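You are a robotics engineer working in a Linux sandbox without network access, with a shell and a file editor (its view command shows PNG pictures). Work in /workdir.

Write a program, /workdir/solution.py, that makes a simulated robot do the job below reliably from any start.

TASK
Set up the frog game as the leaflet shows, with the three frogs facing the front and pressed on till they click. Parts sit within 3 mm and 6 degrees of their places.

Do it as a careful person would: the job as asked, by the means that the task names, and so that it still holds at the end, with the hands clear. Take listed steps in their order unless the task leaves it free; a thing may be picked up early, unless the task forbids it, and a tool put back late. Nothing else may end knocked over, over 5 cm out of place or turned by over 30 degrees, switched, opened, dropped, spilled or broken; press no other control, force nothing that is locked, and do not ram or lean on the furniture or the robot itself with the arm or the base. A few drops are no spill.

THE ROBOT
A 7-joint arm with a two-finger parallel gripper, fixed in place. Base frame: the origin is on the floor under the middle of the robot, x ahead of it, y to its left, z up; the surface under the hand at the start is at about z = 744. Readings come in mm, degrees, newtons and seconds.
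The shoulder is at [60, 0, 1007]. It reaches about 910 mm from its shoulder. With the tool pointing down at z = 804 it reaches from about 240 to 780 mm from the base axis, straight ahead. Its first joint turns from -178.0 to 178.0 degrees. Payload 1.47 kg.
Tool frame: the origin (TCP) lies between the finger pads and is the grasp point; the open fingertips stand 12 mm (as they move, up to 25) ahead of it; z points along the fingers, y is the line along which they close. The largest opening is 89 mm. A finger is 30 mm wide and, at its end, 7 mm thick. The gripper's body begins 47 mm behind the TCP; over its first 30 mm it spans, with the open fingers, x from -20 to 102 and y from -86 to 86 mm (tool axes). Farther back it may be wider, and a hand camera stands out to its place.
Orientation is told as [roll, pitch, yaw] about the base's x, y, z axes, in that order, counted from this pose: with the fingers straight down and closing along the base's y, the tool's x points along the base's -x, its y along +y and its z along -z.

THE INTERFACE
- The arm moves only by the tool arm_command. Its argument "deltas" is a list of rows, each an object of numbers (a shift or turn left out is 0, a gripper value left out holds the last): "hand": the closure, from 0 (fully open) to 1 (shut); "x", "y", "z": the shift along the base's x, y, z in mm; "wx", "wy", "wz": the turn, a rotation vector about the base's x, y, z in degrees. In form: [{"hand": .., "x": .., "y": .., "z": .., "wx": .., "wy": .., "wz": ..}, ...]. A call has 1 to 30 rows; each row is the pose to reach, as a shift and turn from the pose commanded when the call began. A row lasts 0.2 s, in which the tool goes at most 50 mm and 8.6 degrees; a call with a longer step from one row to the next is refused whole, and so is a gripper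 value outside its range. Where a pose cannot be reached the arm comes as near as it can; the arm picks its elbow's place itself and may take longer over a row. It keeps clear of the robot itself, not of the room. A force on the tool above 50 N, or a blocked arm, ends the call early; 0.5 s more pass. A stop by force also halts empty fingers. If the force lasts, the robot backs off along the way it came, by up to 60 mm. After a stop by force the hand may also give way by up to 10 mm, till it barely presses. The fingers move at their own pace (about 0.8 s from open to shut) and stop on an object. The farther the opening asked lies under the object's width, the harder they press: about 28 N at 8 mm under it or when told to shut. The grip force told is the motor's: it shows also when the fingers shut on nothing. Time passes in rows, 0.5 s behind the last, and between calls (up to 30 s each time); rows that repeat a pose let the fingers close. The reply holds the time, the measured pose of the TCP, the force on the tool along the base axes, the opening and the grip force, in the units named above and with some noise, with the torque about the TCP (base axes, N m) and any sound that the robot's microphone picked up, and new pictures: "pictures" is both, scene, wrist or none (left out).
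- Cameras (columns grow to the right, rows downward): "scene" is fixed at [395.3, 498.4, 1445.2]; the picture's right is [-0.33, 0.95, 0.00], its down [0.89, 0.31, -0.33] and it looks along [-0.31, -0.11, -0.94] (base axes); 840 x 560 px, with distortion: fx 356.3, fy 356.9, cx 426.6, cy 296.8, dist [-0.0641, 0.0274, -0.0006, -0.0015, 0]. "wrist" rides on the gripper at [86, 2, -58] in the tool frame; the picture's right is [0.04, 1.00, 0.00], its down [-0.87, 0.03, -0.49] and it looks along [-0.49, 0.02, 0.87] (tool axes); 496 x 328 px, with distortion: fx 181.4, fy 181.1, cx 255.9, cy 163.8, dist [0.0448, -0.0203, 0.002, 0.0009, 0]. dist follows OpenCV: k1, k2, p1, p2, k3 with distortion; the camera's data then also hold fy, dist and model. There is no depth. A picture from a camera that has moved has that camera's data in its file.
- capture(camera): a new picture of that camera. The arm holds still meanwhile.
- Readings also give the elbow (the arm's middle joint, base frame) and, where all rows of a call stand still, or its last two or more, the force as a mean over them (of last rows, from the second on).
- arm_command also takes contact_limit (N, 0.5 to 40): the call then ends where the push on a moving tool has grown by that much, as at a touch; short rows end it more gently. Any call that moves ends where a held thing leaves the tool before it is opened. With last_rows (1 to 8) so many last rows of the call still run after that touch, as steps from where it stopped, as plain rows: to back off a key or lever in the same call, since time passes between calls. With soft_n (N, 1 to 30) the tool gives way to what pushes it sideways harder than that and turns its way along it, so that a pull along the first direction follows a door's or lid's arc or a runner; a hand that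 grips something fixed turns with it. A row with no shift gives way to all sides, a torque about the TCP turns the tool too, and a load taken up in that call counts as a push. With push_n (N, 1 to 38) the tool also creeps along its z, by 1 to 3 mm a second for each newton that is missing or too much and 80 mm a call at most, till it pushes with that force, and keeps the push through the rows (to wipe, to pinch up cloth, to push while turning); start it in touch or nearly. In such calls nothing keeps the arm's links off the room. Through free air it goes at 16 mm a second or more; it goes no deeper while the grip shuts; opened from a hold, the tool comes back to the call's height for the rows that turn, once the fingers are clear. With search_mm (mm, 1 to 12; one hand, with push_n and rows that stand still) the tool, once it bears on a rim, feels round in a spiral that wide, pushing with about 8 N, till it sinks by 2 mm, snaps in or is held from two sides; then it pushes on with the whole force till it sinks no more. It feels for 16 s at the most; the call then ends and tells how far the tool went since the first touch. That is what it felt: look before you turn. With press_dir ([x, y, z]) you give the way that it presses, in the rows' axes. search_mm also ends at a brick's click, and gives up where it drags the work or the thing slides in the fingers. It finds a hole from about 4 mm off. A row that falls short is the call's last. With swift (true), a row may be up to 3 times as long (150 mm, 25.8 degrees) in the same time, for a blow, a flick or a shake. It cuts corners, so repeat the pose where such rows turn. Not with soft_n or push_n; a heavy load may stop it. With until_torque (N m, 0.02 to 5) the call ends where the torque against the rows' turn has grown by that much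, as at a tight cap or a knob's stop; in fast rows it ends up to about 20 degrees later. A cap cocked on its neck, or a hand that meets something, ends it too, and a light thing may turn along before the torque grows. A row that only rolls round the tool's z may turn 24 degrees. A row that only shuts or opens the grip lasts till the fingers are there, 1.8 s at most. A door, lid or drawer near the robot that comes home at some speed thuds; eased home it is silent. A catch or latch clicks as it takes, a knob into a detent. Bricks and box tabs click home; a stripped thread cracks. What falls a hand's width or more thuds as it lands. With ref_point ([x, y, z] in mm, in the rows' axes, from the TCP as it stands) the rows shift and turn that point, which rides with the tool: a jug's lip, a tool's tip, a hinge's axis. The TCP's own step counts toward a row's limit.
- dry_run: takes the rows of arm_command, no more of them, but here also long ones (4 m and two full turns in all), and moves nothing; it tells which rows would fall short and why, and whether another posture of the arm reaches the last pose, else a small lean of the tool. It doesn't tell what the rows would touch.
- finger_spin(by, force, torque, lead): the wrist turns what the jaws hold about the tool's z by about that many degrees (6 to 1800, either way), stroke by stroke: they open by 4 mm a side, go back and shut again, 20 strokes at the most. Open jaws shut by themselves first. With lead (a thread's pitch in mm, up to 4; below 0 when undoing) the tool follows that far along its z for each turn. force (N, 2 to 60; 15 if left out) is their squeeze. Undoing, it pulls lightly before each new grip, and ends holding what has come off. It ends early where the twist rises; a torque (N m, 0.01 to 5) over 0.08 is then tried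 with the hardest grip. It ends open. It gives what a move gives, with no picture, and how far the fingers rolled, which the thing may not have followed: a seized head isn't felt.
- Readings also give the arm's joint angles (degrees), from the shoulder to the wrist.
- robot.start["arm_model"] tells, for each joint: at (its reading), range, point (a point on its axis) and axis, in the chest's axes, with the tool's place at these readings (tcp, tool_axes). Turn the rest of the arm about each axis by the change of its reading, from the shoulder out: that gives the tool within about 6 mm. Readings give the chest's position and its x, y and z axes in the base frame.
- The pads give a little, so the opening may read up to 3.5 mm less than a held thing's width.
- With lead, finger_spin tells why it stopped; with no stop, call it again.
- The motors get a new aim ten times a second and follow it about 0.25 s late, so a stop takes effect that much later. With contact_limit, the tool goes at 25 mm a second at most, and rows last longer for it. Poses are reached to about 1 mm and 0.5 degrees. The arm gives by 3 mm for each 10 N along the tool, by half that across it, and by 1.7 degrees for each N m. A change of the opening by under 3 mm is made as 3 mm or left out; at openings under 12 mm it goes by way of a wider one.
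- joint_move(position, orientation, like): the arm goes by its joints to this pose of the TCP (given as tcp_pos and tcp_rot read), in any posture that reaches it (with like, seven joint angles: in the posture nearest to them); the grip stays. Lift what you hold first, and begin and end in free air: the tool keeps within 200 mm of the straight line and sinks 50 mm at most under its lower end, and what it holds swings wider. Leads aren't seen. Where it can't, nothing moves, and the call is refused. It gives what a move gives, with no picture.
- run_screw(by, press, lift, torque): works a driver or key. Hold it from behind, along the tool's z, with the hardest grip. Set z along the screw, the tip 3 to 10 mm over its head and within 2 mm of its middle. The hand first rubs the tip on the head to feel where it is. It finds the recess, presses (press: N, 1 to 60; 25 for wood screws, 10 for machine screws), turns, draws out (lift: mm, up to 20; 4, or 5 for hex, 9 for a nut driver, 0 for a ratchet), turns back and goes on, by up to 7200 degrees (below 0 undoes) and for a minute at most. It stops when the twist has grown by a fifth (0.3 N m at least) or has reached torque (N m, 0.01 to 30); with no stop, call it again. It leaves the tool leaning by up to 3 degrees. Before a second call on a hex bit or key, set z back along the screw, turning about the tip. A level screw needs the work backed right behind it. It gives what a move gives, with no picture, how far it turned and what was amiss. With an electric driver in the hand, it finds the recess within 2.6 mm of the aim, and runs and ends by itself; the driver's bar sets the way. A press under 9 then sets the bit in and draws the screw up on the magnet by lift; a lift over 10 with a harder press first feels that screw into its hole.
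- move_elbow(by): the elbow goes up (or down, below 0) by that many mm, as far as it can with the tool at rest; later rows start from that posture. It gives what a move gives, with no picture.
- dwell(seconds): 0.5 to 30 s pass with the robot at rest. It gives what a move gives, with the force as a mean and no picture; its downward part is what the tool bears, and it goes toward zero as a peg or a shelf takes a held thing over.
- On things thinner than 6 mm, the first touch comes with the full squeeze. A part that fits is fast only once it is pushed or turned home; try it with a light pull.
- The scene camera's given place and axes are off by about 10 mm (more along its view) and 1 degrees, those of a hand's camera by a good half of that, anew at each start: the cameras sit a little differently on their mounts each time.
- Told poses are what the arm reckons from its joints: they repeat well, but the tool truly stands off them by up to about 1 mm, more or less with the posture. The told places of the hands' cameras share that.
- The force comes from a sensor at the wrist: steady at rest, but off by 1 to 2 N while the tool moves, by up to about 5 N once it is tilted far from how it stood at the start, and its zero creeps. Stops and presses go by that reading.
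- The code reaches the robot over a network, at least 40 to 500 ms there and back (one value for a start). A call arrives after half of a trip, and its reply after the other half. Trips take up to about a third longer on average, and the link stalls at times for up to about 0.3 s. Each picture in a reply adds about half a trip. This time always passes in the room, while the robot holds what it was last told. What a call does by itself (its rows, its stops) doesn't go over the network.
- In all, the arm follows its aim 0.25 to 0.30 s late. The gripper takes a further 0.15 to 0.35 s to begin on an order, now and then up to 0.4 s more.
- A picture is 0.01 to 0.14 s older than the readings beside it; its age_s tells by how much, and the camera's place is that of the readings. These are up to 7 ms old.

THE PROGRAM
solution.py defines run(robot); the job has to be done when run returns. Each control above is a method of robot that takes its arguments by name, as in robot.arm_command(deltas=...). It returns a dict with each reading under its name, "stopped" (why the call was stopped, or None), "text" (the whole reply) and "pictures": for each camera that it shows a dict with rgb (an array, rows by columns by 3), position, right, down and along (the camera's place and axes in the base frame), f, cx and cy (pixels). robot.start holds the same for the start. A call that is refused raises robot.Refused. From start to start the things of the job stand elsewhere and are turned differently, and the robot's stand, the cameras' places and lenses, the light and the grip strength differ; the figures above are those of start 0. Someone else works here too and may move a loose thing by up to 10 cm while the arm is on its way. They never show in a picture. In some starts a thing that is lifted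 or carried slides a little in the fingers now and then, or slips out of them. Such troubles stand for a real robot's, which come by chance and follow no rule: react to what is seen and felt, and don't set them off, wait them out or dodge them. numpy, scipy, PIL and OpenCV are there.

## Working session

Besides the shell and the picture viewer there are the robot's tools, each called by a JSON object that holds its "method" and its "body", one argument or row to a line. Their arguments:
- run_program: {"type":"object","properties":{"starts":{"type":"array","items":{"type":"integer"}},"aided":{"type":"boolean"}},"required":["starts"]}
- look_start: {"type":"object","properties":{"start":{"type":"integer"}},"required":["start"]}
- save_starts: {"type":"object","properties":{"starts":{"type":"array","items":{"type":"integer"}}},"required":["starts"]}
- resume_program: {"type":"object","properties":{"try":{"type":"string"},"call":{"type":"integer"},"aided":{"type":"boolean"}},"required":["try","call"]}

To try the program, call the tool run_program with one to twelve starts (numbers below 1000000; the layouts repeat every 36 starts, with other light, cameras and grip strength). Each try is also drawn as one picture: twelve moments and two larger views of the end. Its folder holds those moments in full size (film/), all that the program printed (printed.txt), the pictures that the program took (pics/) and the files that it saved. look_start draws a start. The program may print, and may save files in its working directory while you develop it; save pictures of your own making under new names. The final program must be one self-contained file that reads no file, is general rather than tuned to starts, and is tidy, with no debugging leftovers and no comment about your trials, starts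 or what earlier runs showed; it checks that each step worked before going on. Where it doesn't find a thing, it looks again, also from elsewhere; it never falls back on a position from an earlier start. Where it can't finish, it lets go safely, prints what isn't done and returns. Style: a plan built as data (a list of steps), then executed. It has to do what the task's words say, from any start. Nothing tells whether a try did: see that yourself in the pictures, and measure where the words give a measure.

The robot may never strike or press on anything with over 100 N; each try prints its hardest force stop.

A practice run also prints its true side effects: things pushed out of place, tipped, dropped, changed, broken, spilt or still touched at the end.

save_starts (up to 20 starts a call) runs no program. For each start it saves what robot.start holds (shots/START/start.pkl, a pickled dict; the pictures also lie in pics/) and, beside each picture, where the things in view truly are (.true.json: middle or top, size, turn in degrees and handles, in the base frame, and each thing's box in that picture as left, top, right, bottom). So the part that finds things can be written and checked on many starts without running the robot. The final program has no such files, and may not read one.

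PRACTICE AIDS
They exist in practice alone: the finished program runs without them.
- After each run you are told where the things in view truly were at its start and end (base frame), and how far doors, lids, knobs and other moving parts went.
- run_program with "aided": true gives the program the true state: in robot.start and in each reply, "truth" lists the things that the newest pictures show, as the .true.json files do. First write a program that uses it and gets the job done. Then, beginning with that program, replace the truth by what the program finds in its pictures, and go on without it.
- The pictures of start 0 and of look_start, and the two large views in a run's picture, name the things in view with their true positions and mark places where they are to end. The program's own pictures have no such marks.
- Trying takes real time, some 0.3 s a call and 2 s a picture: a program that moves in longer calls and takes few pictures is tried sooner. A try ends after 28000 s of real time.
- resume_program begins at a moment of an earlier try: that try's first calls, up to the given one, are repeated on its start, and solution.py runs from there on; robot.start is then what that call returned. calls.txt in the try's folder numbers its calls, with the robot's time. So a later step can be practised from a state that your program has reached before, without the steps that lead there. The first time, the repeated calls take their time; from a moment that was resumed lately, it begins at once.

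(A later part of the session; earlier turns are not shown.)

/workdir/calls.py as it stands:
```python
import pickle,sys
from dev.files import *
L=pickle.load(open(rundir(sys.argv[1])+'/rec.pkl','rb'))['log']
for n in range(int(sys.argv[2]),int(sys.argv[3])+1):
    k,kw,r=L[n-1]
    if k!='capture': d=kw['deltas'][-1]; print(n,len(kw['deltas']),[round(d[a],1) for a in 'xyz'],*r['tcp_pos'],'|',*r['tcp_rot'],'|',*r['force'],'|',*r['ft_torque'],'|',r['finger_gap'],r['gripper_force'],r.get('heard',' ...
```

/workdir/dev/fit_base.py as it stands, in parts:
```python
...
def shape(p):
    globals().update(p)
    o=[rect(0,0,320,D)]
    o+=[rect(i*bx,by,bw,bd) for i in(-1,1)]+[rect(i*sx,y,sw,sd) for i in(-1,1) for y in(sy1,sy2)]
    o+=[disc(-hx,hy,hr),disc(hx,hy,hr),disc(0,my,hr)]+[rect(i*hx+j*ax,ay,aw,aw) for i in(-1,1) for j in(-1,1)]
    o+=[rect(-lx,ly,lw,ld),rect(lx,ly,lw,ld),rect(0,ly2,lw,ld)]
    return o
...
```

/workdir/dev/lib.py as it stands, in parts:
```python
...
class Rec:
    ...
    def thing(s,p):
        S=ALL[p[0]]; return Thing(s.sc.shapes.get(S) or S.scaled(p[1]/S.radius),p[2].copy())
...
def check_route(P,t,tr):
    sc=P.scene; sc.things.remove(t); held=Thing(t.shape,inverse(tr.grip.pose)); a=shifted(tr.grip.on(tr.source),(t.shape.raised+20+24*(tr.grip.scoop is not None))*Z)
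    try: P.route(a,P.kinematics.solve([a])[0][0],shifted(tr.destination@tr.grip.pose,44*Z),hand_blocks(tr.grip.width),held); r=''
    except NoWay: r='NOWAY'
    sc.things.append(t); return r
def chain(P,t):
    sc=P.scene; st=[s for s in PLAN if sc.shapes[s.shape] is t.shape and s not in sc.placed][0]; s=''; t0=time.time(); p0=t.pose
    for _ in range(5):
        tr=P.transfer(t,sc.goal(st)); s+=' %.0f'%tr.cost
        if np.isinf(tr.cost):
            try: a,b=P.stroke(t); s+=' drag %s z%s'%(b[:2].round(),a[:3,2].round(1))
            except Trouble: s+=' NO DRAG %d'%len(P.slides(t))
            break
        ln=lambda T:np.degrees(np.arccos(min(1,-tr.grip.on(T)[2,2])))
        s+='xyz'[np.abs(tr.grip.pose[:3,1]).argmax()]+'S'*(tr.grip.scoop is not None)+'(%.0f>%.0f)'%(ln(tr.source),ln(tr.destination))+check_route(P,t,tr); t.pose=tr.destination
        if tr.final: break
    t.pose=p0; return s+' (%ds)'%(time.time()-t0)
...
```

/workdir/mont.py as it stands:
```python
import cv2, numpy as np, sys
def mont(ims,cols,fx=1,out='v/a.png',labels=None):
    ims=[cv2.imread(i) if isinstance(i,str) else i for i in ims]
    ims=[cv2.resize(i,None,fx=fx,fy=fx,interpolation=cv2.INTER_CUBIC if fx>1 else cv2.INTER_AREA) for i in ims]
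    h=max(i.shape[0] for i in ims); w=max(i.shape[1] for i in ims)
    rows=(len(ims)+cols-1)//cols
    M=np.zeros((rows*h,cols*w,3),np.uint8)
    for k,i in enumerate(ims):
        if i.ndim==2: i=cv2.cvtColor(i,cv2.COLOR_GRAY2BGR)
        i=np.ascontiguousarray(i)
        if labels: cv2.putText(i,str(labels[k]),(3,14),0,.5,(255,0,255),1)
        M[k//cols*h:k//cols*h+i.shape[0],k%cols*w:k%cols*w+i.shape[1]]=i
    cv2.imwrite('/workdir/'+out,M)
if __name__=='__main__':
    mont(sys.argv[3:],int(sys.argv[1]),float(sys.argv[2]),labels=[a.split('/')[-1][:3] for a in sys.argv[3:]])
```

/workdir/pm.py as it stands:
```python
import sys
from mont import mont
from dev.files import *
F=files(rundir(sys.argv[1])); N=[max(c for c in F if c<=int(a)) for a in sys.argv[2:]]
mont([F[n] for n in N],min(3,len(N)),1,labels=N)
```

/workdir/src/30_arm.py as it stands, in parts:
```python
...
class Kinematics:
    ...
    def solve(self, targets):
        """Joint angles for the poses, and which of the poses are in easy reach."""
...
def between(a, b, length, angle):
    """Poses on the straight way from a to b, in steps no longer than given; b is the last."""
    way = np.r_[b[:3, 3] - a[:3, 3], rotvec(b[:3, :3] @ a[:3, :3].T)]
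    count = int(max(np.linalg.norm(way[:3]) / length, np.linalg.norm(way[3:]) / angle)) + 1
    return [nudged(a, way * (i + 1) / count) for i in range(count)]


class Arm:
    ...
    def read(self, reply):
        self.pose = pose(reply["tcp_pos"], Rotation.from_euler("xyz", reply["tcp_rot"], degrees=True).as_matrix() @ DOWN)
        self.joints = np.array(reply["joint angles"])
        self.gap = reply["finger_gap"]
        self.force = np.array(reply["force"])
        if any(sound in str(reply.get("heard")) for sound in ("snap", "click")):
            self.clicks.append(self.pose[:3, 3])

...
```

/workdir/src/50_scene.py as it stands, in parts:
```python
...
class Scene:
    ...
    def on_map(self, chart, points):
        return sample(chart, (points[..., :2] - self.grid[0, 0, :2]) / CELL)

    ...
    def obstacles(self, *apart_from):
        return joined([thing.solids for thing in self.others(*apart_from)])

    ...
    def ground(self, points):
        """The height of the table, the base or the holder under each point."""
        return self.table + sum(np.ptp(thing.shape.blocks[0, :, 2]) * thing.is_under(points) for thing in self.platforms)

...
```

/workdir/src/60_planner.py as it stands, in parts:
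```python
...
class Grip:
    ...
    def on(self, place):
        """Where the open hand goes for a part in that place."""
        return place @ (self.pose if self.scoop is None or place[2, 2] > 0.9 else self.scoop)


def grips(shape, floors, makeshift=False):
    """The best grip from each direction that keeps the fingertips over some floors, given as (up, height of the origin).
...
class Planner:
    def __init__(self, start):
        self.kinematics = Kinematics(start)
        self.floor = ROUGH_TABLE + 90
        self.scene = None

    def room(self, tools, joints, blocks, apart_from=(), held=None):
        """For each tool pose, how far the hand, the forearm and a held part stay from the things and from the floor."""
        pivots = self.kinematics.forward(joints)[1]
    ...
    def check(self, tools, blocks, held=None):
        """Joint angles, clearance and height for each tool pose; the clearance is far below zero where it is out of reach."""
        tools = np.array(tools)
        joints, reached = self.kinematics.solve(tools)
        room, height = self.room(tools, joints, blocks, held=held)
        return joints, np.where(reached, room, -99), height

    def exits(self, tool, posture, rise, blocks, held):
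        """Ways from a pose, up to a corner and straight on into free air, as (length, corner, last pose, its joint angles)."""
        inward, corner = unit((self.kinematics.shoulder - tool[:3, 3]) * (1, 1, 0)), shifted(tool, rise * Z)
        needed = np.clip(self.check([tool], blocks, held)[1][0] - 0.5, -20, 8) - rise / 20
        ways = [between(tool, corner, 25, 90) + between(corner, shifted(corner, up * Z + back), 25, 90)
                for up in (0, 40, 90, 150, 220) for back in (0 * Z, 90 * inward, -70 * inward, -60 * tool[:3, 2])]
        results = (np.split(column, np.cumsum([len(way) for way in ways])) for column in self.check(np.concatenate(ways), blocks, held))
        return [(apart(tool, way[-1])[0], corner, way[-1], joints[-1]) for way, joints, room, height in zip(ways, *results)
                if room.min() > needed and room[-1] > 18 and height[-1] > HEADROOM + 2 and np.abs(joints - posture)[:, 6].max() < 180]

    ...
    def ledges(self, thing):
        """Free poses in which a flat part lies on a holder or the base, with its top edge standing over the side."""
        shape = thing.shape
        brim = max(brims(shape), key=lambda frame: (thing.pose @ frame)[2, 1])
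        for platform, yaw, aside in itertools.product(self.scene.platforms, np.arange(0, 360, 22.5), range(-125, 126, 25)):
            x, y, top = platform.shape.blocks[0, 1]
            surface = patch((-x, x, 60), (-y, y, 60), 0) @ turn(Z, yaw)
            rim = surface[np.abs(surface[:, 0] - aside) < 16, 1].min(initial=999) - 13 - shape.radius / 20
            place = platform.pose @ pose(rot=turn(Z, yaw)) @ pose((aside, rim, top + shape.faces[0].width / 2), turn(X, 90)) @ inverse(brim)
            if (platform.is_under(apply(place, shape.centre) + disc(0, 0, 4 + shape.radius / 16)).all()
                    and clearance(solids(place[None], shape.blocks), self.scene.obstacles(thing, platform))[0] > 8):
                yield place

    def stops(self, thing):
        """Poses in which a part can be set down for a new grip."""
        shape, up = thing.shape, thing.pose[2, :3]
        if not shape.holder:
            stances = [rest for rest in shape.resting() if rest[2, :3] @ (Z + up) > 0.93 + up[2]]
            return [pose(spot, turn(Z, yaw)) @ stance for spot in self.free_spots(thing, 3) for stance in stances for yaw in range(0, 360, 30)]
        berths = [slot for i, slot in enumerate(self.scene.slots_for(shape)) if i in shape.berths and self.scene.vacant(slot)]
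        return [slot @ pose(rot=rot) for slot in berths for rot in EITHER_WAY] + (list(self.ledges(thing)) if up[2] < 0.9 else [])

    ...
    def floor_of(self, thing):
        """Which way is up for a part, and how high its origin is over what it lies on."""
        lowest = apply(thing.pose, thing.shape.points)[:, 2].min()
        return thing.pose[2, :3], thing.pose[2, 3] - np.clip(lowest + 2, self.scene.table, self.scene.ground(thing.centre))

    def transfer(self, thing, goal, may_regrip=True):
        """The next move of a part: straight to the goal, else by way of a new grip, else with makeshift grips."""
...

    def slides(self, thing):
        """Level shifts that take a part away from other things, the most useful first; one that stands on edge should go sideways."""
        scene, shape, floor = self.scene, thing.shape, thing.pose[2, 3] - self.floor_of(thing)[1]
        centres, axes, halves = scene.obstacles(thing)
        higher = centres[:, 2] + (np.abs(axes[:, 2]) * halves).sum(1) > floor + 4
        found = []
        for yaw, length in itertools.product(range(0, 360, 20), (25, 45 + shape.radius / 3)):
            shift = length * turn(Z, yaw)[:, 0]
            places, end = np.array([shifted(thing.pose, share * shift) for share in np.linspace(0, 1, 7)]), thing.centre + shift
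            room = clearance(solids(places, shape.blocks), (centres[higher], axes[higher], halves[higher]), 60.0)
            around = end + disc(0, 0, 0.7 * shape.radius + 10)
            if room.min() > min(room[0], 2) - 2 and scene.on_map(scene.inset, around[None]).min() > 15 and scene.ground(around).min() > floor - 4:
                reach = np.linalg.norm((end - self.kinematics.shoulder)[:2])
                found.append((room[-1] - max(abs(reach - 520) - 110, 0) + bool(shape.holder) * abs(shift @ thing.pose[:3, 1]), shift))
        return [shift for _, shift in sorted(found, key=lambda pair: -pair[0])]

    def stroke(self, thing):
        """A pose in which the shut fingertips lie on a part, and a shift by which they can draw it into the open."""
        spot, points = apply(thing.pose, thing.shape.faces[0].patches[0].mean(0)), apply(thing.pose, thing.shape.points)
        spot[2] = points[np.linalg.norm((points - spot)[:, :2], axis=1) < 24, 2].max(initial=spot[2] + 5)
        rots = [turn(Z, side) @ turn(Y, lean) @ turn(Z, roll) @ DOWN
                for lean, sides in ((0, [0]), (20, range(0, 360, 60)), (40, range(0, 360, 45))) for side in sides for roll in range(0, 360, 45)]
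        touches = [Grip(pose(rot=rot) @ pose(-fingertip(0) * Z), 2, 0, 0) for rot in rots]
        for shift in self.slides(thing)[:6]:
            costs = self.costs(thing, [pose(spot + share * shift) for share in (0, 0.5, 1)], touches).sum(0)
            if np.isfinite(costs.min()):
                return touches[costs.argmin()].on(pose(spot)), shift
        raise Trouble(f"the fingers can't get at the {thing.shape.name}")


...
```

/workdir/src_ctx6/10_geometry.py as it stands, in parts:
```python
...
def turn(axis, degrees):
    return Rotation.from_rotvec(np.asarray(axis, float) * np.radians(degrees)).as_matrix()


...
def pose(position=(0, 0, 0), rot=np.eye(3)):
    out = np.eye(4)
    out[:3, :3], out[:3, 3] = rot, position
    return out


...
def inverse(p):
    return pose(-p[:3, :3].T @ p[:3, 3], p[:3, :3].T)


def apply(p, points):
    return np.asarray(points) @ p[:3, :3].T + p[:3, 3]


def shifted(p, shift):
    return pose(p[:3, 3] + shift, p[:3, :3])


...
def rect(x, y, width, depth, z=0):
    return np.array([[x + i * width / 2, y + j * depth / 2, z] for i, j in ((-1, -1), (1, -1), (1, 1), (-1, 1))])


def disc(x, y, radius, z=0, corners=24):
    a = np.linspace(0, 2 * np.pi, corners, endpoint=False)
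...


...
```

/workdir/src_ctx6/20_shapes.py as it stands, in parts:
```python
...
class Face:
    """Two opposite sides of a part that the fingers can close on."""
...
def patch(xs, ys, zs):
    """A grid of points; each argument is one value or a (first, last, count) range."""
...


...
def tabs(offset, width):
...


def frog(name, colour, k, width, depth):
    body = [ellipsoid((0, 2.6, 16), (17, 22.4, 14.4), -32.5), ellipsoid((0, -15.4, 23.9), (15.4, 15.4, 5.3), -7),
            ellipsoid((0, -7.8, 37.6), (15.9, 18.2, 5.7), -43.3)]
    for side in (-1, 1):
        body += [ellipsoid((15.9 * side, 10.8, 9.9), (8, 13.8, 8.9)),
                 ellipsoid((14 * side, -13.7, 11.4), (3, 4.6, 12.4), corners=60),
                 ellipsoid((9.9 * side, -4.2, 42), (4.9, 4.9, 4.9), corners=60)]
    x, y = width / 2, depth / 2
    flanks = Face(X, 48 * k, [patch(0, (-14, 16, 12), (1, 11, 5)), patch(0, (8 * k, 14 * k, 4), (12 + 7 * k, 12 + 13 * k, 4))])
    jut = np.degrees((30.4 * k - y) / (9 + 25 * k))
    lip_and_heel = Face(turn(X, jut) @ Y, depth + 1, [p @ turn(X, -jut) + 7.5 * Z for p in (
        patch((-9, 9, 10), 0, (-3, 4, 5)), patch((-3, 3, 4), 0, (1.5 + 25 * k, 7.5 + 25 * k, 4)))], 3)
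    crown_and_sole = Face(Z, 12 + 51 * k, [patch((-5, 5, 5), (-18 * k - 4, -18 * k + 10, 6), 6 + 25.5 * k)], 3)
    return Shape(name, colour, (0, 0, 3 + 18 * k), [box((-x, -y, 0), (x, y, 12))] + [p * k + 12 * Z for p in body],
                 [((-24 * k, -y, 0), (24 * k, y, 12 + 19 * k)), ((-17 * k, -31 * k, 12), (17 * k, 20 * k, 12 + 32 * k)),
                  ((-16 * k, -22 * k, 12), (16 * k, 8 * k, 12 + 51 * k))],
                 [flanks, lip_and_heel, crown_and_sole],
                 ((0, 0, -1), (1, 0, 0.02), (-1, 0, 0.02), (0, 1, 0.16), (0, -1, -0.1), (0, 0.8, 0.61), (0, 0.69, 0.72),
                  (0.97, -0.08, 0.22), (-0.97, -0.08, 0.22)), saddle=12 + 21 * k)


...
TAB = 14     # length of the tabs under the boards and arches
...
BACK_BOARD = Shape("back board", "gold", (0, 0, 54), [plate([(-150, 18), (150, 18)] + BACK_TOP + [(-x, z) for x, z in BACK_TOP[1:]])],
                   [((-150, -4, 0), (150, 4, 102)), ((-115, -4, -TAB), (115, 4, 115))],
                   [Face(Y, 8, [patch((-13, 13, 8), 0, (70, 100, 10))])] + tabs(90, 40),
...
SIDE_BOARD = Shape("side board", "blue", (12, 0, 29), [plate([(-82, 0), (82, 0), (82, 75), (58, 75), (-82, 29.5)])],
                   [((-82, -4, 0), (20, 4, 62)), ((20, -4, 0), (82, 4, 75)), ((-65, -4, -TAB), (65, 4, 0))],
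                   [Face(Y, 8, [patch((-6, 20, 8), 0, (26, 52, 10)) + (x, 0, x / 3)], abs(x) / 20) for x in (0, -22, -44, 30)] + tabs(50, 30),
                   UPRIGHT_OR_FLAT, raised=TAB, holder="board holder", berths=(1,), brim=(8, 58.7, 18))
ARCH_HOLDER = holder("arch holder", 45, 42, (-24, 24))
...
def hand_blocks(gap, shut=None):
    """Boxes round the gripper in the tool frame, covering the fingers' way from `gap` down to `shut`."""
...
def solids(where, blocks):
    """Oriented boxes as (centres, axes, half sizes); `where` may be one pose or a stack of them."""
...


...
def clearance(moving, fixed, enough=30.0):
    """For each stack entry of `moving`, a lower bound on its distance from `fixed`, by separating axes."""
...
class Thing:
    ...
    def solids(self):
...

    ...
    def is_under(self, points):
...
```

```bash
cd /workdir; sed -n '/== arch on the left/,$p' runs/026_start158/dev.txt | grep -v 'POSTURE\|track_base' | sed -E 's/ +/ /g' | cut -c1-135 | head -42; echo; sed -n '/== side board on the left/,$p' runs/026_start159/dev.txt | grep -v 'POSTURE\|track_base' | sed -E 's/ +/ /g' | cut -c1-135 | head -44
```

```text
[288] == arch on the left
[292] refit/follow_up arch [-0.3 -0.7 0.1 -0. -0. -0. ] 0.75 <err [0.9 0.7] top0.2 y-0.4 t0/0>
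[292] pick cost 1.6 lean 0>0 axis y final True width 7.8 gap 21.8
[294] refit/pick arch [ 0.7 0.6 0. -0. -0. 0.1] 0.99 <err [0. 0.5] top0.2 y-0.2 t0/0>
[297] held gap 7.6
[298] row 19: the held thing left the tool thud F [0.1, 0.4, 0.0]
[298] TROUBLE it slipped out of the fingers
[298] let go: off [ 0. 0.5 130.7 0. 0. 0. ] F [0.1 0.4 0. ]
[329] hunt arch [427. 343. 742.] yaw29 up[-0. -1. 0.] 0.71 <err [-0.3 0.8] top-0.3 y0.0 t90/90>
[329] STOCK 13 views; missing [] leaflet [484. 633. 771.] yaw-41 up[-0. -0.6 0.8] board holder [ 79. 739. 747.] yaw53 up arch holder [5
[329] == arch on the left
[334] refit/follow_up arch [0.3 0.2 0. 0. 0. 0.3] 0.80 <err [ 0.3 -0.3] top0.1 y0.0 t0/0>
[334] pick cost 1.6 lean 0>0 axis y final True width 7.8 gap 21.8
[336] refit/pick arch [-1. -0.2 0. 0. 0. -0.2] 0.97 <err [-0.7 0. ] top0.1 y-0.1 t0/0>
[339] held gap 7.6
[343] fit/check_hold 1 [-0.3 -0.6 0.7 0. -0.1 -0. ] 1.00 <err [-0.2 0.1] top0.7 y-0.3 t0/0> 
[345] 4 row 10: touch F [-0.1, 0.1, 0.7]
[350] 3.5 row 11: touch F [-0.1, 0.1, 0.6]
[350] let go: off [ 0.4 -0.5 -0.1 0.2 0. 0.1] F [-0.1 0.1 0.6]
[356] refit/follow_up arch [-0. -0.6 0.2 0. 0. -0.1] 0.79 <err [0.1 0.5] top0.8 y-0.2 t0/0>
[356] == arch on the right
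[361] refit/follow_up arch [-0.3 -0.1 0.2 0. 0.1 -0. ] 0.62 <err [-0.7 0.8] top-0.2 y0.0 t90/90>
[361] hunt arch [426. 343. 742.] yaw28 up[ 0. -1. 0.] 0.63 <err [-0.7 0.8] top-0.1 y0.0 t90/90>
[361] pick cost 13.7 lean 0>0 axis x final False width 66.1 gap 80.1
[364] refit/pick arch [-0.3 -0. 0.3 -0. 0. 0. ] 0.76 <err [-1.1 0.9] top-0.1 y0.0 t90/90>
[367] held gap 65.9
[371] fit/check_hold 1 [-0.2 -0.3 0.8 -0.2 0. 0. ] 0.81 <err [0.5 0.2] top-0.6 y0.0 t90/90> 
[372] 3.5 row 14: touch F [0.0, 0.6, 0.2]
[372] let go: off [-0.2 -0.1 -0.2 0.1 0.1 0.1] F [0. 0.6 0.2]
[378] refit/follow_up arch [-0.1 0. 0.7 -0. 0.3 0. ] 0.69 <err [1.1 0.1] top-0.6 y0.0 t90/90>
[378] pick cost 6.4 lean 57>0 axis ySCOOP final True width 7.8 gap 36.0
[381] refit/pick arch [ 0.6 -0.1 -1.1 -0. -0.1 -0. ] 0.80 <err [-0.1 0.5] top-0.5 y0.0 t90/90>
[384] thud F [-1.9, -0.8, -0.5]
[387] held gap 35.9
[387] TROUBLE the fingers did not get hold of the arch
[390] == arch on the right
[394] refit/follow_up arch [ 0.2 0. 0.5 -0. 0. -0. ] 0.05 <err [ 97.3 -205.3] top-38.6 y0.0 t90/0>
[394] hunt arch [-212. 817. 761.] yaw-2 up[ 0. -0. -1.] 0.15 
[394] TROUBLE the arch is not where it was
[397] == arch on the right
[423] hunt arch [548. 174. 780.] yaw150 up 0.14 
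[423] STOCK 13 views; missing ['arch'] leaflet [484. 633. 771.] yaw-41 up[-0. -0.6 0.8] board holder [ 79. 739. 747.] yaw53 up arch hol

[439] == side board on the left
[444] refit/follow_up side board [ 1.4 -0.4 -0. -0.1 -0. -0.8] 0.59 <err [-1.4 -0.3] top-0.2 y-0.0 t0/0>
[444] pick cost 2.3 lean 0>0 axis y final True width 7.7 gap 21.7
[447] refit/pick side board [ 1.6 0. -0. -0.2 0. -0.2] 0.60 <err [ 0.2 -0.3] top-0.2 y-0.2 t0/0>
[450] held gap 7.6
[451] row 11: the held thing left the tool thud F [0.3, 0.0, 0.0]
[451] TROUBLE it slipped out of the fingers
[451] let go: off [ 0.5 0.2 130.6 0. 0. 0. ] F [0.3 0. 0. ]
[480] hunt side board [527. 453. 741.] yaw13 up[-0. 1. 0.] 0.76 <err [ 0.6 -0.2] top0.5 y0.0 t90/90>
[480] STOCK 13 views; missing [] leaflet [721. 205. 774.] yaw-87 up[ 0. -0.6 0.8] board holder [414. 568. 747.] yaw178 up arch holder [
[480] == side board on the left
[484] refit/follow_up side board [ 2.7 -0.8 -0. 0. -0. -0.8] 0.59 <err [-0.8 0. ] top-0.3 y0.0 t0/0>
[484] pick cost 3.3 lean 0>0 axis y final True width 7.7 gap 21.7
[488] refit/pick side board [ 0.8 0.1 -0. -0.2 0. -0.3] 0.60 <err [0. 0.1] top-0.3 y-0.2 t0/0>
[492] held gap 7.6
[495] fit/check_hold 1 [ 0.8 0.3 -0.1 0. 0. -0. ] 0.94 <err [-0.2 0.1] top-0.5 y-0.5 t0/0> 
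[497] 4 row 10: touch F [0.3, -0.3, 0.6]
[500] 3.5 row 5: touch F [1.5, -0.5, 0.3]
[501] SEARCH row 3: it sank and bears again, or is held from two sides [0.9, -0.5, -11.9] F [0.5, -0.2, 0.6]
[501] let go: off [ 1.6 0.1 -0.1 -0.1 0.4 0.1] F [ 0.5 -0.2 0.6]
[507] refit/follow_up side board [ 1.4 -0.2 0. -0. -0. -0.1] 0.60 <err [-0.8 -0.1] top-0.1 y-0.5 t0/0>
[507] == side board on the right
[512] refit/follow_up side board [-0.3 -0. -0. 0. -0. 0. ] 0.75 <err [ 0.2 -0.3] top0.4 y0.0 t90/90>
[512] DRAG side board [527. 453. 741.] yaw13 up[-0. 1. 0.] [-76.6 0. 0. ] [ 0.2 -0.3 -0.9]
[515] 2.5 row 10: touch F [0.1, -0.1, 0.2]
[517] 2.5 row 3: touch F [0.1, -0.2, 0.1]
[519] 2.5 row 3: touch F [0.3, -0.5, 0.1]
[520] 10 row 4: touch F [-0.4, -0.7, 1.5]
[525] refit/follow_up side board [ 1.4 0.1 1.6 -0. -2.7 0.1] 0.42 <err [8.8 0.5] top0.6 y0.0 t90/90>
[525] hunt side board [521. 451. 741.] yaw8 up[-0. 1. -0.] 0.76 <err [ 0.9 -1.1] top0.8 y0.0 t90/90>
[525] DRAG side board [521. 451. 741.] yaw8 up[-0. 1. -0.] [25. 0. 0.] [ 0.2 -0.3 -0.9]
[528] 2.5 row 10: touch F [0.3, -0.5, 0.5]
[530] 2.5 row 3: touch F [-0.4, -0.8, 0.7]
[532] 2.5 row 3: touch F [0.2, -0.1, 0.5]
[534] 2.5 row 3: touch F [0.0, -0.4, 0.4]
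[540] refit/follow_up side board [ 1. -0. -2.3 0. 0.6 0. ] 0.25 <err [-20.3 2. ] top0.7 y0.0 t90/90>
[540] hunt side board [544. 450. 741.] yaw9 up[-0. 1. -0.] 0.77 <err [ 1.7 -1.2] top1.1 y0.0 t90/90>
[540] DRAG side board [544. 450. 741.] yaw9 up[-0. 1. -0.] [-76.6 0. 0. ] [ 0.2 -0.3 -0.9]
[543] 2.5 row 9: touch F [0.4, -0.5, 0.7]
[545] 2.5 row 3: touch F [0.0, -0.4, 0.8]
[546] 10 row 3: touch F [-0.4, -0.8, 1.6]
[551] refit/follow_up side board [-2.5 -0. 0.1 -0.1 -0.3 -0. ] 0.28 <err [20.3 -2.6] top1.1 y0.0 t90/90>
[551] hunt side board [521. 452. 741.] yaw9 up[-0. 1. -0.] 0.72 <err [-0.4 -0.3] top-0.2 y0.0 t90/90>
[551] DRAG side board [521. 452. 741.] yaw9 up[-0. 1. -0.] [-23.5 -8.6 0. ] [ 0.2 -0.3 -0.9]
```

```bash
cd /workdir && cat dev/drops.py; python3 calls.py 026/158 379 388; python3 pm.py 026/158 375 378 381 394; cp v/a.png v/b.png; python3 pm.py 026/159 510 512
```

```text
# forced drops for testing recovery (dev only)
DROP=Counter(DROP)
@hook(Game,'go')
def _(f,g,target,*a):
    if g.held and DROP[g.held.shape.name]>0 and g.origin.final:
        DROP[g.held.shape.name]-=1
        rng=np.random.default_rng(int(_R.start['pictures']['wrist']['rgb'].sum())+len(_R.log))
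        way,app=g.planner.route(g.arm.aim,g.arm.joints,target,hand_blocks(g.arm.gap),g.held)
        P=[g.arm.aim]
        for p in way+app: P+=between(P[-1],p,20,8) if sum(apart(P[-1],p))>1 else []
        k=rng.integers(1,len(P)); g.arm.follow(P[:k+1]); g.arm.set_gap(g.arm.gap+10); g.arm.follow([g.arm.aim]); D('FORCED DROP',g.held.shape.name,k,len(P))
        raise Dropped('forced')
    return f(target,*a)
379 20 [54.3, 10.9, -5.9] 348.9 234.6 888.4 | -57.3 0.2 -135.3 | -1.8 -0.8 -0.4 | 0.11 -0.08 -0.23 | 35.9 0.1 
380 3 [0.0, 0.0, -40.0] 348.7 234.9 847.8 | -57.3 0.2 -135.3 | -1.6 -0.7 -0.2 | 0.09 -0.08 -0.2 | 35.9 0.1 
382 3 [-26.5, 26.9, -24.5] 322.9 261.6 824.0 | -57.0 -0.1 -135.3 | -1.8 -0.5 -0.1 | 0.05 -0.11 -0.21 | 35.9 0.1 
383 6 [-2.4, 2.4, 24.0] 320.4 264.2 847.6 | -57.0 -0.1 -135.3 | -1.7 -0.6 -0.2 | 0.08 -0.09 -0.2 | 35.9 0.0 
384 1 [0.0, 0.0, 0.0] 320.5 264.3 847.7 | -57.0 -0.1 -135.3 | -1.9 -0.8 -0.5 | 0.12 -0.08 -0.23 | 0.0 21.7 thud
385 1 [0.0, 0.0, 0.0] 320.5 264.3 847.7 | -57.0 -0.1 -135.3 | -2.0 -0.9 -0.6 | 0.14 -0.09 -0.26 | 4.0 0.1 
386 1 [0.0, 0.0, 0.0] 320.4 264.3 847.7 | -57.0 -0.1 -135.3 | -1.9 -0.5 -0.3 | 0.07 -0.1 -0.21 | 35.9 0.0 
387 5 [26.5, -26.9, 24.5] 347.2 237.2 872.2 | -56.9 -0.1 -135.3 | -1.6 -0.6 -0.4 | 0.09 -0.07 -0.18 | 35.9 0.1 
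388 1 [0.0, 0.0, 0.0] 347.2 237.2 872.2 | -56.9 -0.1 -135.3 | -1.9 -0.7 -0.4 | 0.1 -0.1 -0.23 | 38.8 0.1 
```

View /workdir/v/b.png

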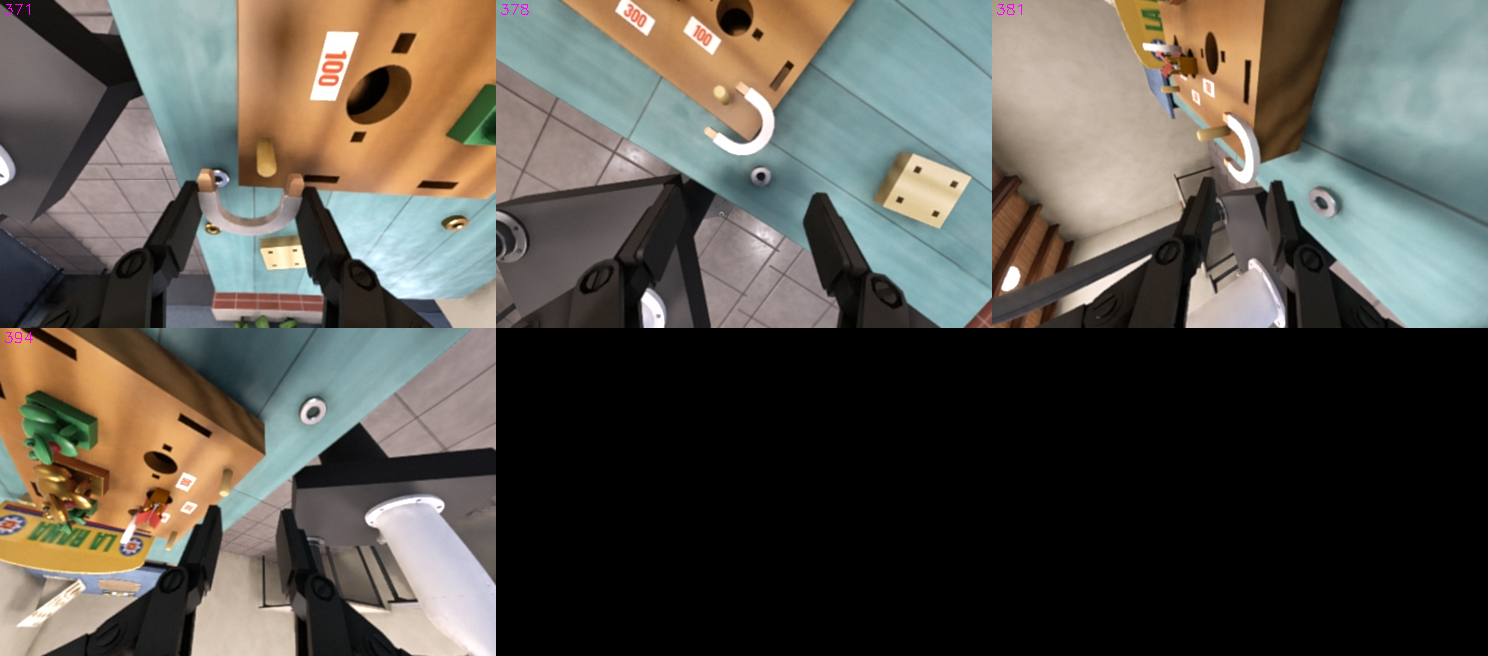

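View /workdir/v/a.png

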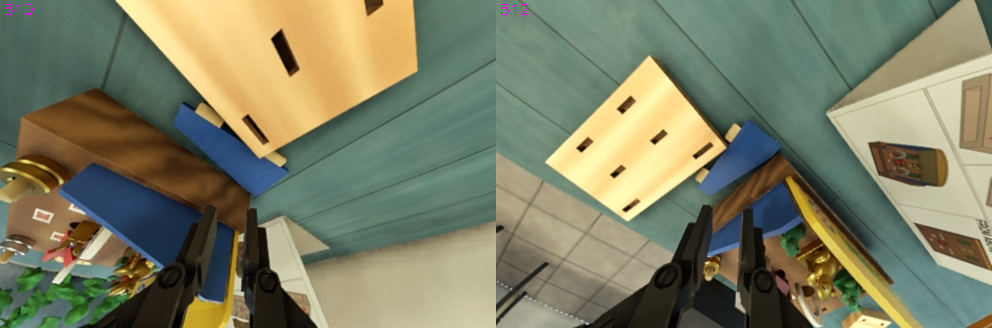

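```bash
cd /workdir && python3 - <<'E'
from dev.ed import sub
import re
sub('src/20_shapes.py',
('''def frog(name''','''def tab_blocks(offset, width):
    return [((x - width / 2, -4, -TAB), (x + width / 2, 4, 0)) for x in (-offset, offset)]


def frog(name'''),
('''[((-150, -4, 0), (150, 4, 102)), ((-115, -4, -TAB), (115, 4, 115))],''','''[((-150, -4, 0), (150, 4, 102)), ((-115, -4, 0), (115, 4, 115))] + tab_blocks(90, 40),'''),
('''[((-82, -4, 0), (20, 4, 62)), ((20, -4, 0), (82, 4, 75)), ((-65, -4, -TAB), (65, 4, 0))],''','''[((x, -4, 0), (82, 4, z)) for x, z in ((-82, 43), (-35, 59), (15, 75))] + tab_blocks(50, 30),'''),
('''for x in (0, -22, -44, 30)] + tabs(50, 30),''','''for x in (0, -22, -44, 30)]
                   + tabs(50, 30) + [Face(Z, 60, [patch((-12, 12, 9), (-3.5, 3.5, 8), 30)], 5)],'''))
s=open('src/60_planner.py').read()
a=s.index('            place = platform.pose @ pose(rot=turn(Z, yaw)) @ pose((aside'); b=s.index('    def stops(')
s=s[:a]+'''            edge = platform.pose @ pose(rot=turn(Z, yaw)) @ pose((aside, rim, top + shape.faces[0].width / 2), turn(X, 90))
            place = edge @ inverse(brim)
            bearing = np.vstack([apply(place, shape.centre) + disc(0, 0, 4 + shape.radius / 16), apply(edge, rect(0, 0, 66, 0, -62))])
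            if platform.is_under(bearing).all() and clearance(solids(place[None], shape.blocks), self.scene.obstacles(thing, platform))[0] > 8:
                yield place

'''+s[b:]
a=s.index('    def slides('); b=s.index('    def stroke(')
s=s[:a]+'''    def slides(self, thing):
        """Level shifts that take a part to where it is easier to grip, the best first; one that stands on edge should go sideways."""
        scene, shape, (up, height) = self.scene, thing.shape, self.floor_of(thing)
        (centres, axes, halves), floor = scene.obstacles(thing), thing.pose[2, 3] - height
        higher = centres[:, 2] + (np.abs(axes[:, 2]) * halves).sum(1) > floor + 4
        shifts, costs = [], []
        for yaw, length in itertools.product(range(0, 360, 15), (15, 40, 80, 130)[:4 if shape.holder else 3]):
            shift = length * turn(Z, yaw)[:, 0]
            places, end = np.array([thing.pose] + between(thing.pose, shifted(thing.pose, shift), 6, 90)), thing.centre + shift
            room = clearance(solids(places, shape.blocks), (centres[higher], axes[higher], halves[higher]), 40.0)
            around = end + disc(0, 0, 10 + min(0.7 * shape.radius, 40))
            if room.min() > min(room[0], 2) - 3 and scene.on_map(scene.inset, around[None]).min() > 15 and scene.ground(around).min() > floor - 4:
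                strain = max(abs(np.linalg.norm((end - self.kinematics.shoulder)[:2]) - 520) - 110, 0)
                stale = any(np.linalg.norm(end - point) < 12 + length / 4 for point in self.tried)
                costs.append(strain / 3 + length / 10 + 100 * stale - room[-1] - bool(shape.holder) * min(abs(shift @ thing.pose[:3, 1]), 60))
                shifts.append(shift)
        if shifts:
            gripping = self.costs(thing, [shifted(thing.pose, shift) for shift in shifts], grips(shape, [(up, height)]))
            costs -= 30 * np.log1p(np.isfinite(gripping).sum(1))
        return [shifts[i] for i in np.argsort(costs)]

'''+s[b:]
open('src/60_planner.py','w').write(s)
sub('src/60_planner.py',('''        self.scene = None

''','''        self.scene = None
        self.tried = []  # the points from and to which parts have been slid

'''),
('self.slides(thing)[:6]','self.slides(thing)[:10]'),
('''            if np.isfinite(costs.min()):
                return touches''','''            if np.isfinite(costs.min()):
                self.tried += [thing.centre, thing.centre + shift]
                return touches'''))
sub('dev/lib.py',('''            try: a,b=P.stroke(t); s+=' drag %s z%s'%(b[:2].round(),a[:3,2].round(1))
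            except Trouble: s+=' NO DRAG %d'%len(P.slides(t))
            break''','''            try: a,b=P.stroke(t); s+=' drag %s'%(b[:2].round()); t.pose=shifted(t.pose,b); continue
            except Trouble: s+=' NO DRAG %d'%len(P.slides(t))
            break'''),("t0=time.time(); p0=t.pose","t0=time.time(); p0=t.pose; P.tried=[]"))
E
(timeout 560 python3 -m dev.t_odd 026/159:512 026/158:361 020/127:802 020/127:368 020/128:399 > /tmp/a.txt 2>&1 & timeout 560 python3 -m dev.t_odd 020/131:427 020/132:749 020/133:612 020/133:366 020/136:778 020/128:253 > /tmp/b.txt 2>&1; wait); cat /tmp/a.txt /tmp/b.txt | cut -c1-230
```

```text
026/159:512 side board [527. 453. 741.] [-0.  1.  0.] 0.75 d0.4 y0 t90/90  inf drag [14.  4.] 15x(0>0)NOWAY 7yS(57>18) (37s)
026/158:361 arch [426. 343. 742.] [ 0. -1.  0.] 0.63 d1.1 y0 t90/90  14x(0>0) 6yS(57>0) (7s)
020/127:802 side board [135. 650. 734.] [-0. -1. -0.] 0.28 d5.0 y0 t90/67  inf drag [-20. -35.] inf drag [-20. -35.] inf NO DRAG 90 (66s)
020/127:368 arch [132. 605. 753.] [-0.  0. -1.] 0.51 d3.5 y0 t180/158  inf NO DRAG 30 (29s)
020/128:399 arch [320. 707. 741.] [-0.1  1.   0. ] 0.35 d5.9 y0 t90/131  inf drag [-113.   65.] inf drag [ 28. -28.] inf drag [ 57. -57.] inf drag [ 57. -57.] inf drag [-39.  10.] (89s)
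020/131:427 arch [360. 559. 827.] [ 0.1  0.9 -0.4] 0.88 d0.5 y0 t111/110  inf NO DRAG 17 (26s)
020/132:749 side board [620. 458. 796.] [0.  0.8 0.6] 0.73 d0.7 y0 t55/56  inf drag [-57.  57.] 7yS(26>18) (29s)
020/133:612 arch [362. 749. 763.] [ 0. -0. -1.] 0.37 d318.1 y0 t180/0  inf NO DRAG 49 (30s)
020/133:366 paddle wheel [294. 382. 820.] [-0.  0.  1.] 0.34 d3.5 y2 t0/55  inf drag [-21.  77.] 3y(0>0) (20s)
020/136:778 gold ring [660. 346. 745.] [ 0.1 -1.  -0.2] 0.34 d3.0 y0 t102/90  inf drag [-21. -77.] inf drag [ -0. -40.] inf drag [ -0. -40.] inf drag [ 10. -39.] inf drag [ -0. -40.] (27s)
020/128:253 green frog [493. 465. 747.] [ 0. -0.  1.] 0.70 d0.4 y0 t0/0  inf drag [ 77. -21.] 3x(0>0) (16s)
```

```bash
cd /workdir && cat > dev/t_tmp.py <<'E'
from dev.lib import *
R=Rec('026/159'); e=R.of('transfer',540)[0]; sc,V=R.at(e); t=sc.things[e['i']]; P=R.P
t.pose=shifted(t.pose,(-3,7,0))
tr=P.transfer(t,e['goal']); print(tr.cost,tr.destination[:3,3]); sc.things.remove(t); held=Thing(t.shape,inverse(tr.grip.pose)); B=hand_blocks(tr.grip.width)
for a in (shifted(tr.grip.on(tr.source),48*Z),shifted(tr.destination@tr.grip.pose,30*Z)):
    q=P.kinematics.solve([a])[0][0]; print(a[:3,3],q.round(),[len(P.exits(a,q,r,B,held)) for r in (0,30,60)],P.check([shifted(a,k*Z) for k in (-30,0,30,60,90,150)],B,held)[1])
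E
python3 -m dev.t_tmp; python3 crop.py "020/127:360-369:white arch:(132,605)" "020/131:420-428:white arch:(360,559)" "020/127:795-803:side board:(135,650)" "020/128:392-400:white arch:(320,707)"
```

```text
inf [ 468.54 -103.03  760.4 ]
[474.68 494.38 813.7 ] [ 50.  44.   0.  79.   1.  58. -50.] [5, 4, 4] [-0.47  0.85  0.88 10.48 10.48 20.83]
[445.35 -56.49 814.22] [ -8.   1.   0. 145.   0.  34. -57.] [17, 17, 20] [-12.  18.  30.  30.  30.  30.]
020/127:360-369:white arch:(132,605) [134.0, 608.0, 760.0] 158 -126.0
020/131:420-428:white arch:(360,559) [362.0, 553.0, 828.0] 110 18.0
020/127:795-803:side board:(135,650) [131.0, 661.0, 750.0] 67 64.0
020/128:392-400:white arch:(320,707) [319.0, 709.0, 755.0] 131 -43.0
```

View /workdir/v/a.png

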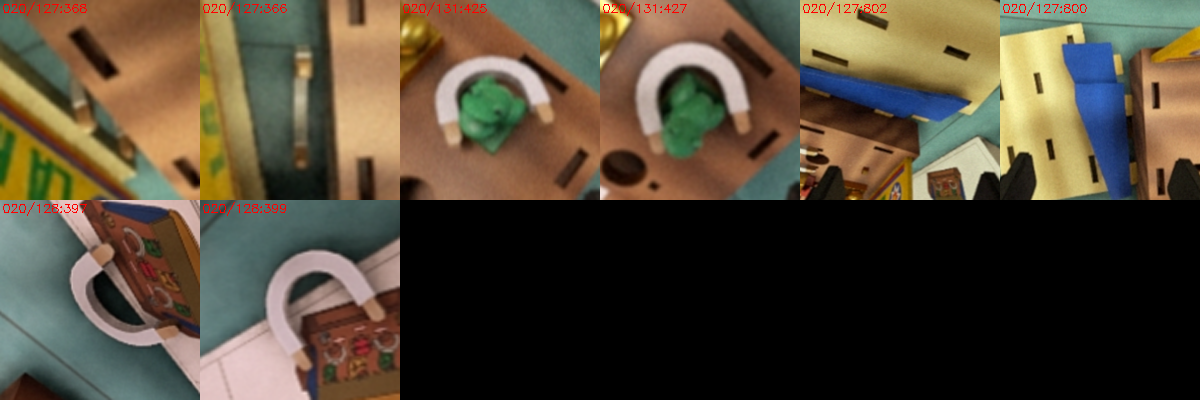

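```bash
cd /workdir && cat > dev/t_slips.py <<'E'
import glob,pickle,numpy as np,re
for f in sorted(glob.glob('runs/0[1-9]*/rec.pkl')):
    L=pickle.load(open(f,'rb'))['log']; txt=open(f.replace('rec.pkl','dev.txt')).read()
    for i,(k,kw,r) in enumerate(L):
        if isinstance(r,dict) and 'left the tool' in str(r.get('stopped')):
            j=max(j for j in range(i) if isinstance(L[j][2],dict) and L[j][2].get('gripper_force',99)<5)+1
            st=[m[1] for m in re.findall(r'\[(\d+)\] == (.*)',txt) if int(m[0])<=i][-1]
            print(re.sub(r'lower |upper | on the.*| in .*','',st),'%.0f'%np.linalg.norm(np.subtract(r['tcp_pos'],L[j][2]['tcp_pos'])[:2]),end='; ')
E
python3 -m dev.t_slips; cat > dev/t_tmp.py <<'E'
from dev.lib import *
R=Rec('026/159'); e=R.of('transfer',512)[0]; sc,V=R.at(e); t=sc.things[e['i']]; P=R.P
for d in ((14,4,0),(17,2,0),(20,0,0)):
  t.pose=shifted(e['things'][e['i']][2],d)
  tr=P.transfer(t,e['goal']); print(tr.cost,tr.destination[:3,3]); sc.things.remove(t); held=Thing(t.shape,inverse(tr.grip.pose)); B=hand_blocks(tr.grip.width)
  for a in (shifted(tr.grip.on(tr.source),48*Z),shifted(tr.destination@tr.grip.pose,30*Z)):
    q=P.kinematics.solve([a])[0][0]; print(a[:3,3],q.round(),[len(P.exits(a,q,r,B,held)) for r in (0,30,60)],P.check([shifted(a,k*Z) for k in (-30,0,30,60,90,150)],B,held)[1])
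  sc.things.append(t); print(check_route(P,t,tr))
E
echo; python3 -m dev.t_tmp
```

```text
green frog 488; green frog 154; green frog 128; green frog 10; green frog 140; green frog 23; silver ring 1; silver ring 0; green frog 501; gold frog 7; gold ring 0; side board 0; side board 231; green frog 189; gold frog 11; arch 316; green frog 41; back board 2; silver ring 1; silver ring 1; gold ring 1; green frog 35; gold ring 222; green frog 4; silver ring 12; green frog 1; gold frog 78; gold frog 120; gold frog 5; gold ring 4; back board 0; gold frog 21; arch 196; side board 183; green frog 1; green frog 285; green frog 0; green frog 129; silver ring 206; gold frog 1; green frog 0; gold frog 178; gold ring 1; 
15.310391755638008 [ 468.54 -103.03  760.4 ]
[566.36 511.27 813.06] [ 45.  70.   0.  33.  -0.  77. -57.] [0, 0, 0] [  0.96   0.96 -99.   -99.   -99.   -99.  ]
[ 517.71 -119.96  814.22] [-15.  14.   0. 127.  -0.  39. -63.] [17, 17, 20] [-12.  18.  30.  30.  30.  30.]
NOWAY
15.336899275271287 [ 468.54 -103.03  760.4 ]
[569.36 509.27 813.06] [ 45.  70.   0.  32.  -0.  78. -58.] [0, 0, 0] [ -1.17  -1.17 -99.   -99.   -99.   -99.  ]
[ 517.71 -119.96  814.22] [-15.  14.   0. 127.  -0.  39. -63.] [17, 17, 20] [-12.  18.  30.  30.  30.  30.]
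NOWAY
15.027758190082151 [ 468.54 -103.03  760.4 ]
[572.36 507.27 813.06] [ 45.  71.   0.  30.  -0.  79. -58.] [0, 0, 0] [ -3.3  -3.3 -99.  -99.  -99.  -99. ]
[ 517.71 -119.96  814.22] [-15.  14.   0. 127.  -0.  39. -63.] [17, 17, 20] [-12.  18.  30.  30.  30.  30.]
NOWAY
```

```bash
cd /workdir && python3 - <<'E'
from dev.ed import sub
sub('src/60_planner.py',('for back in (0 * Z, 90 * inward,','for back in (0 * Z, 25 * inward, 90 * inward,'))
E
grep -B3 -A2 'TROUBLE the hand was\|TROUBLE there is no\|TROUBLE the fingers did not get hold of the .* ring' runs/026_start{180,158,163,164,170,178}/dev.txt | grep -v 'POSTURE\|track_base\|== ' | sed -E 's/runs.026_start//; s/.dev.txt//; s/ +/ /g' | cut -c1-105
```

```text
180-[220] fit/check_hold 1 [ 1.5 0.4 0.2 -0. -0.3 -0. ] 0.66 <err [0.5 0.3] top-0.3 y0.2 t0/0> 
180-[221] 5 row 2: touch F [-0.5, 0.5, 0.5]
180:[221] TROUBLE the hand was held up (stopped in row 2: the force on the tool changed by as much as was
180-[225] fit/check_hold 1 [ 1.6 0.3 0.4 0. -0.3 -0. ] 0.66 <err [ 0.5 -1.7] top-1.0 y-0.3 t0/0> 
180-[226] 3.5 row 15: touch F [-0.4, 0.6, 0.2]
--
158-[126] 3.5 row 5: touch F [0.0, -0.2, -2.0]
158-[127] SEARCH [0.3, -3.6, 0.3] F [5.6, 12.0, 1.4]
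158-[129] 9 row 1: touch F [-0.5, 0.2, -1.0]
158:[129] TROUBLE the hand was held up (stopped in row 1: the force on the tool changed by as much as was
158-[132] fit/check_hold 1 [ 0.1 0. -0.6 -0.1 0. 0. ] 0.20 <err [ 0.1 -0.1] top4.9 y-0.4 t0/1> 
158-[132] HOLD True [-0.4 -0.3 -5. 0.2 -0. -0. ] <err [ 0.7 -0.2] top-0.1 y-0.4 t0/1>
--
158-[149] CARRY base [-3. -0.4 0.1 0. -0. 1. ]
158-[150] 5 row 2: touch F [-0.1, 0.4, -2.2]
158:[150] TROUBLE the hand was held up (stopped in row 2: the force on the tool changed by as much as was
158-[153] fit/check_hold 1 [ 0.2 -0.1 0.2 -0.6 -0. -0. ] 0.30 <err [-2.8 -1.4] top6.8 y0.4 t0/10> 
158-[153] HOLD True [-0.5 6.3 -6.7 16.8 -0. -0. ] <err [-3.2 -2.4] top-7.1 y0.4 t17/10>
--
163-[481] fit/check_hold 1 [ 0.7 0.4 -0.6 -0. -0.5 0. ] 0.66 <err [ 0.2 -0.3] top21.9 y0.1 t0/2> 
163-[482] 5 row 2: touch F [-0.3, -1.3, 0.9]
163:[482] TROUBLE the hand was held up (stopped in row 2: the force on the tool changed by as much as was
163-[486] fit/check_hold 1 [ 0.7 0.2 -0.8 -0. -0.2 0. ] 0.58 <err [ 0.6 -0.1] top26.4 y-0.3 t0/2> 
163-[488] 4 row 3: touch F [-1.6, -0.6, 0.4]
--
164-[338] pick cost 2.8 lean 0>0 axis y final True width 29.3 gap 43.3
164-[341] refit/pick gold ring [-0. -0. 0. 0. -0. -0.] 0.84 <err [0.6 0.5] top-0.4 y0.0 t0/0>
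164-[346] held gap 43.8
164:[346] TROUBLE the fingers did not get hold of the gold ring
164-[353] refit/follow_up gold ring [-0. 0. -0. -0. -0. -0.] 0.00 <err [13.6 95.5] top-0.4 y0.0 t0/0>
--
170-[56] fit/check_hold 1 [ 0.1 0.1 0.2 -0. -0. -0. ] 0.43 <err [-0.8 -0.7] top8.8 y2.1 t0/7> 
170-[57] 5 row 2: touch F [0.1, -0.2, -0.6]
170:[57] TROUBLE the hand was held up (stopped in row 2: the force on the tool changed by as much as was 
170-[60] fit/check_hold 1 [ 0.2 0.2 -0.3 -0. -0. -0. ] 0.35 <err [-1.7 -0.6] top8.6 y3.2 t0/5> 
170-[60] HOLD True [ -0.1 -7.5 -16.5 -31.6 -0. -0. ] <err [-3.8 -0.4] top-7.5 y3.2 t32/5>
--
170-[191] HOLD True [ -0.2 -8.3 -10.4 -17.6 -0. 0. ] <err [-3.7 -2.8] top-5.2 y0.1 t18/2>
170-[191] NOWAY
170:[191] TROUBLE there is no clear way
170-[194] fit/check_hold 1 [ 0.3 -0.7 -0.1 -0.4 -0. -0. ] 0.64 <err [0.3 2.2] top-14.8 y0.1 t0/20> 
170-[195] 3.5 row 15: touch F [0.0, 0.3, -1.9]
--
170-[457] fit/check_hold 1 [ 0.1 0.3 -0.1 -0. -0.9 0. ] 0.67 <err [-0. 0.7] top19.6 y-0.2 t0/0> 
170-[458] 5 row 2: touch F [0.8, 0.1, 0.1]
170:[458] TROUBLE the hand was held up (stopped in row 2: the force on the tool changed by as much as was
170-[461] fit/check_hold 1 [-0. -0.2 0.7 -0. 0.1 0.1] 0.61 <err [-0.1 0.3] top19.2 y0.0 t0/0> 
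170-[463] 4 row 2: touch F [0.7, 0.4, -0.1]
--
178-[343] pick cost 2.8 lean 0>0 axis y final True width 30.9 gap 44.9
178-[346] refit/pick silver ring [-0.4 -0. -0. -0. -0. 0. ] 0.89 <err [ 0. -1.2] top0.9 y0.0 t0/0>
178-[351] held gap 45.2
178:[351] TROUBLE the fingers did not get hold of the silver ring
178-[358] refit/follow_up silver ring [0. 0. 0. 0. 0. 0.] 0.00 <err [-10.3 81.7] top0.9 y0.0 t0/0>
```

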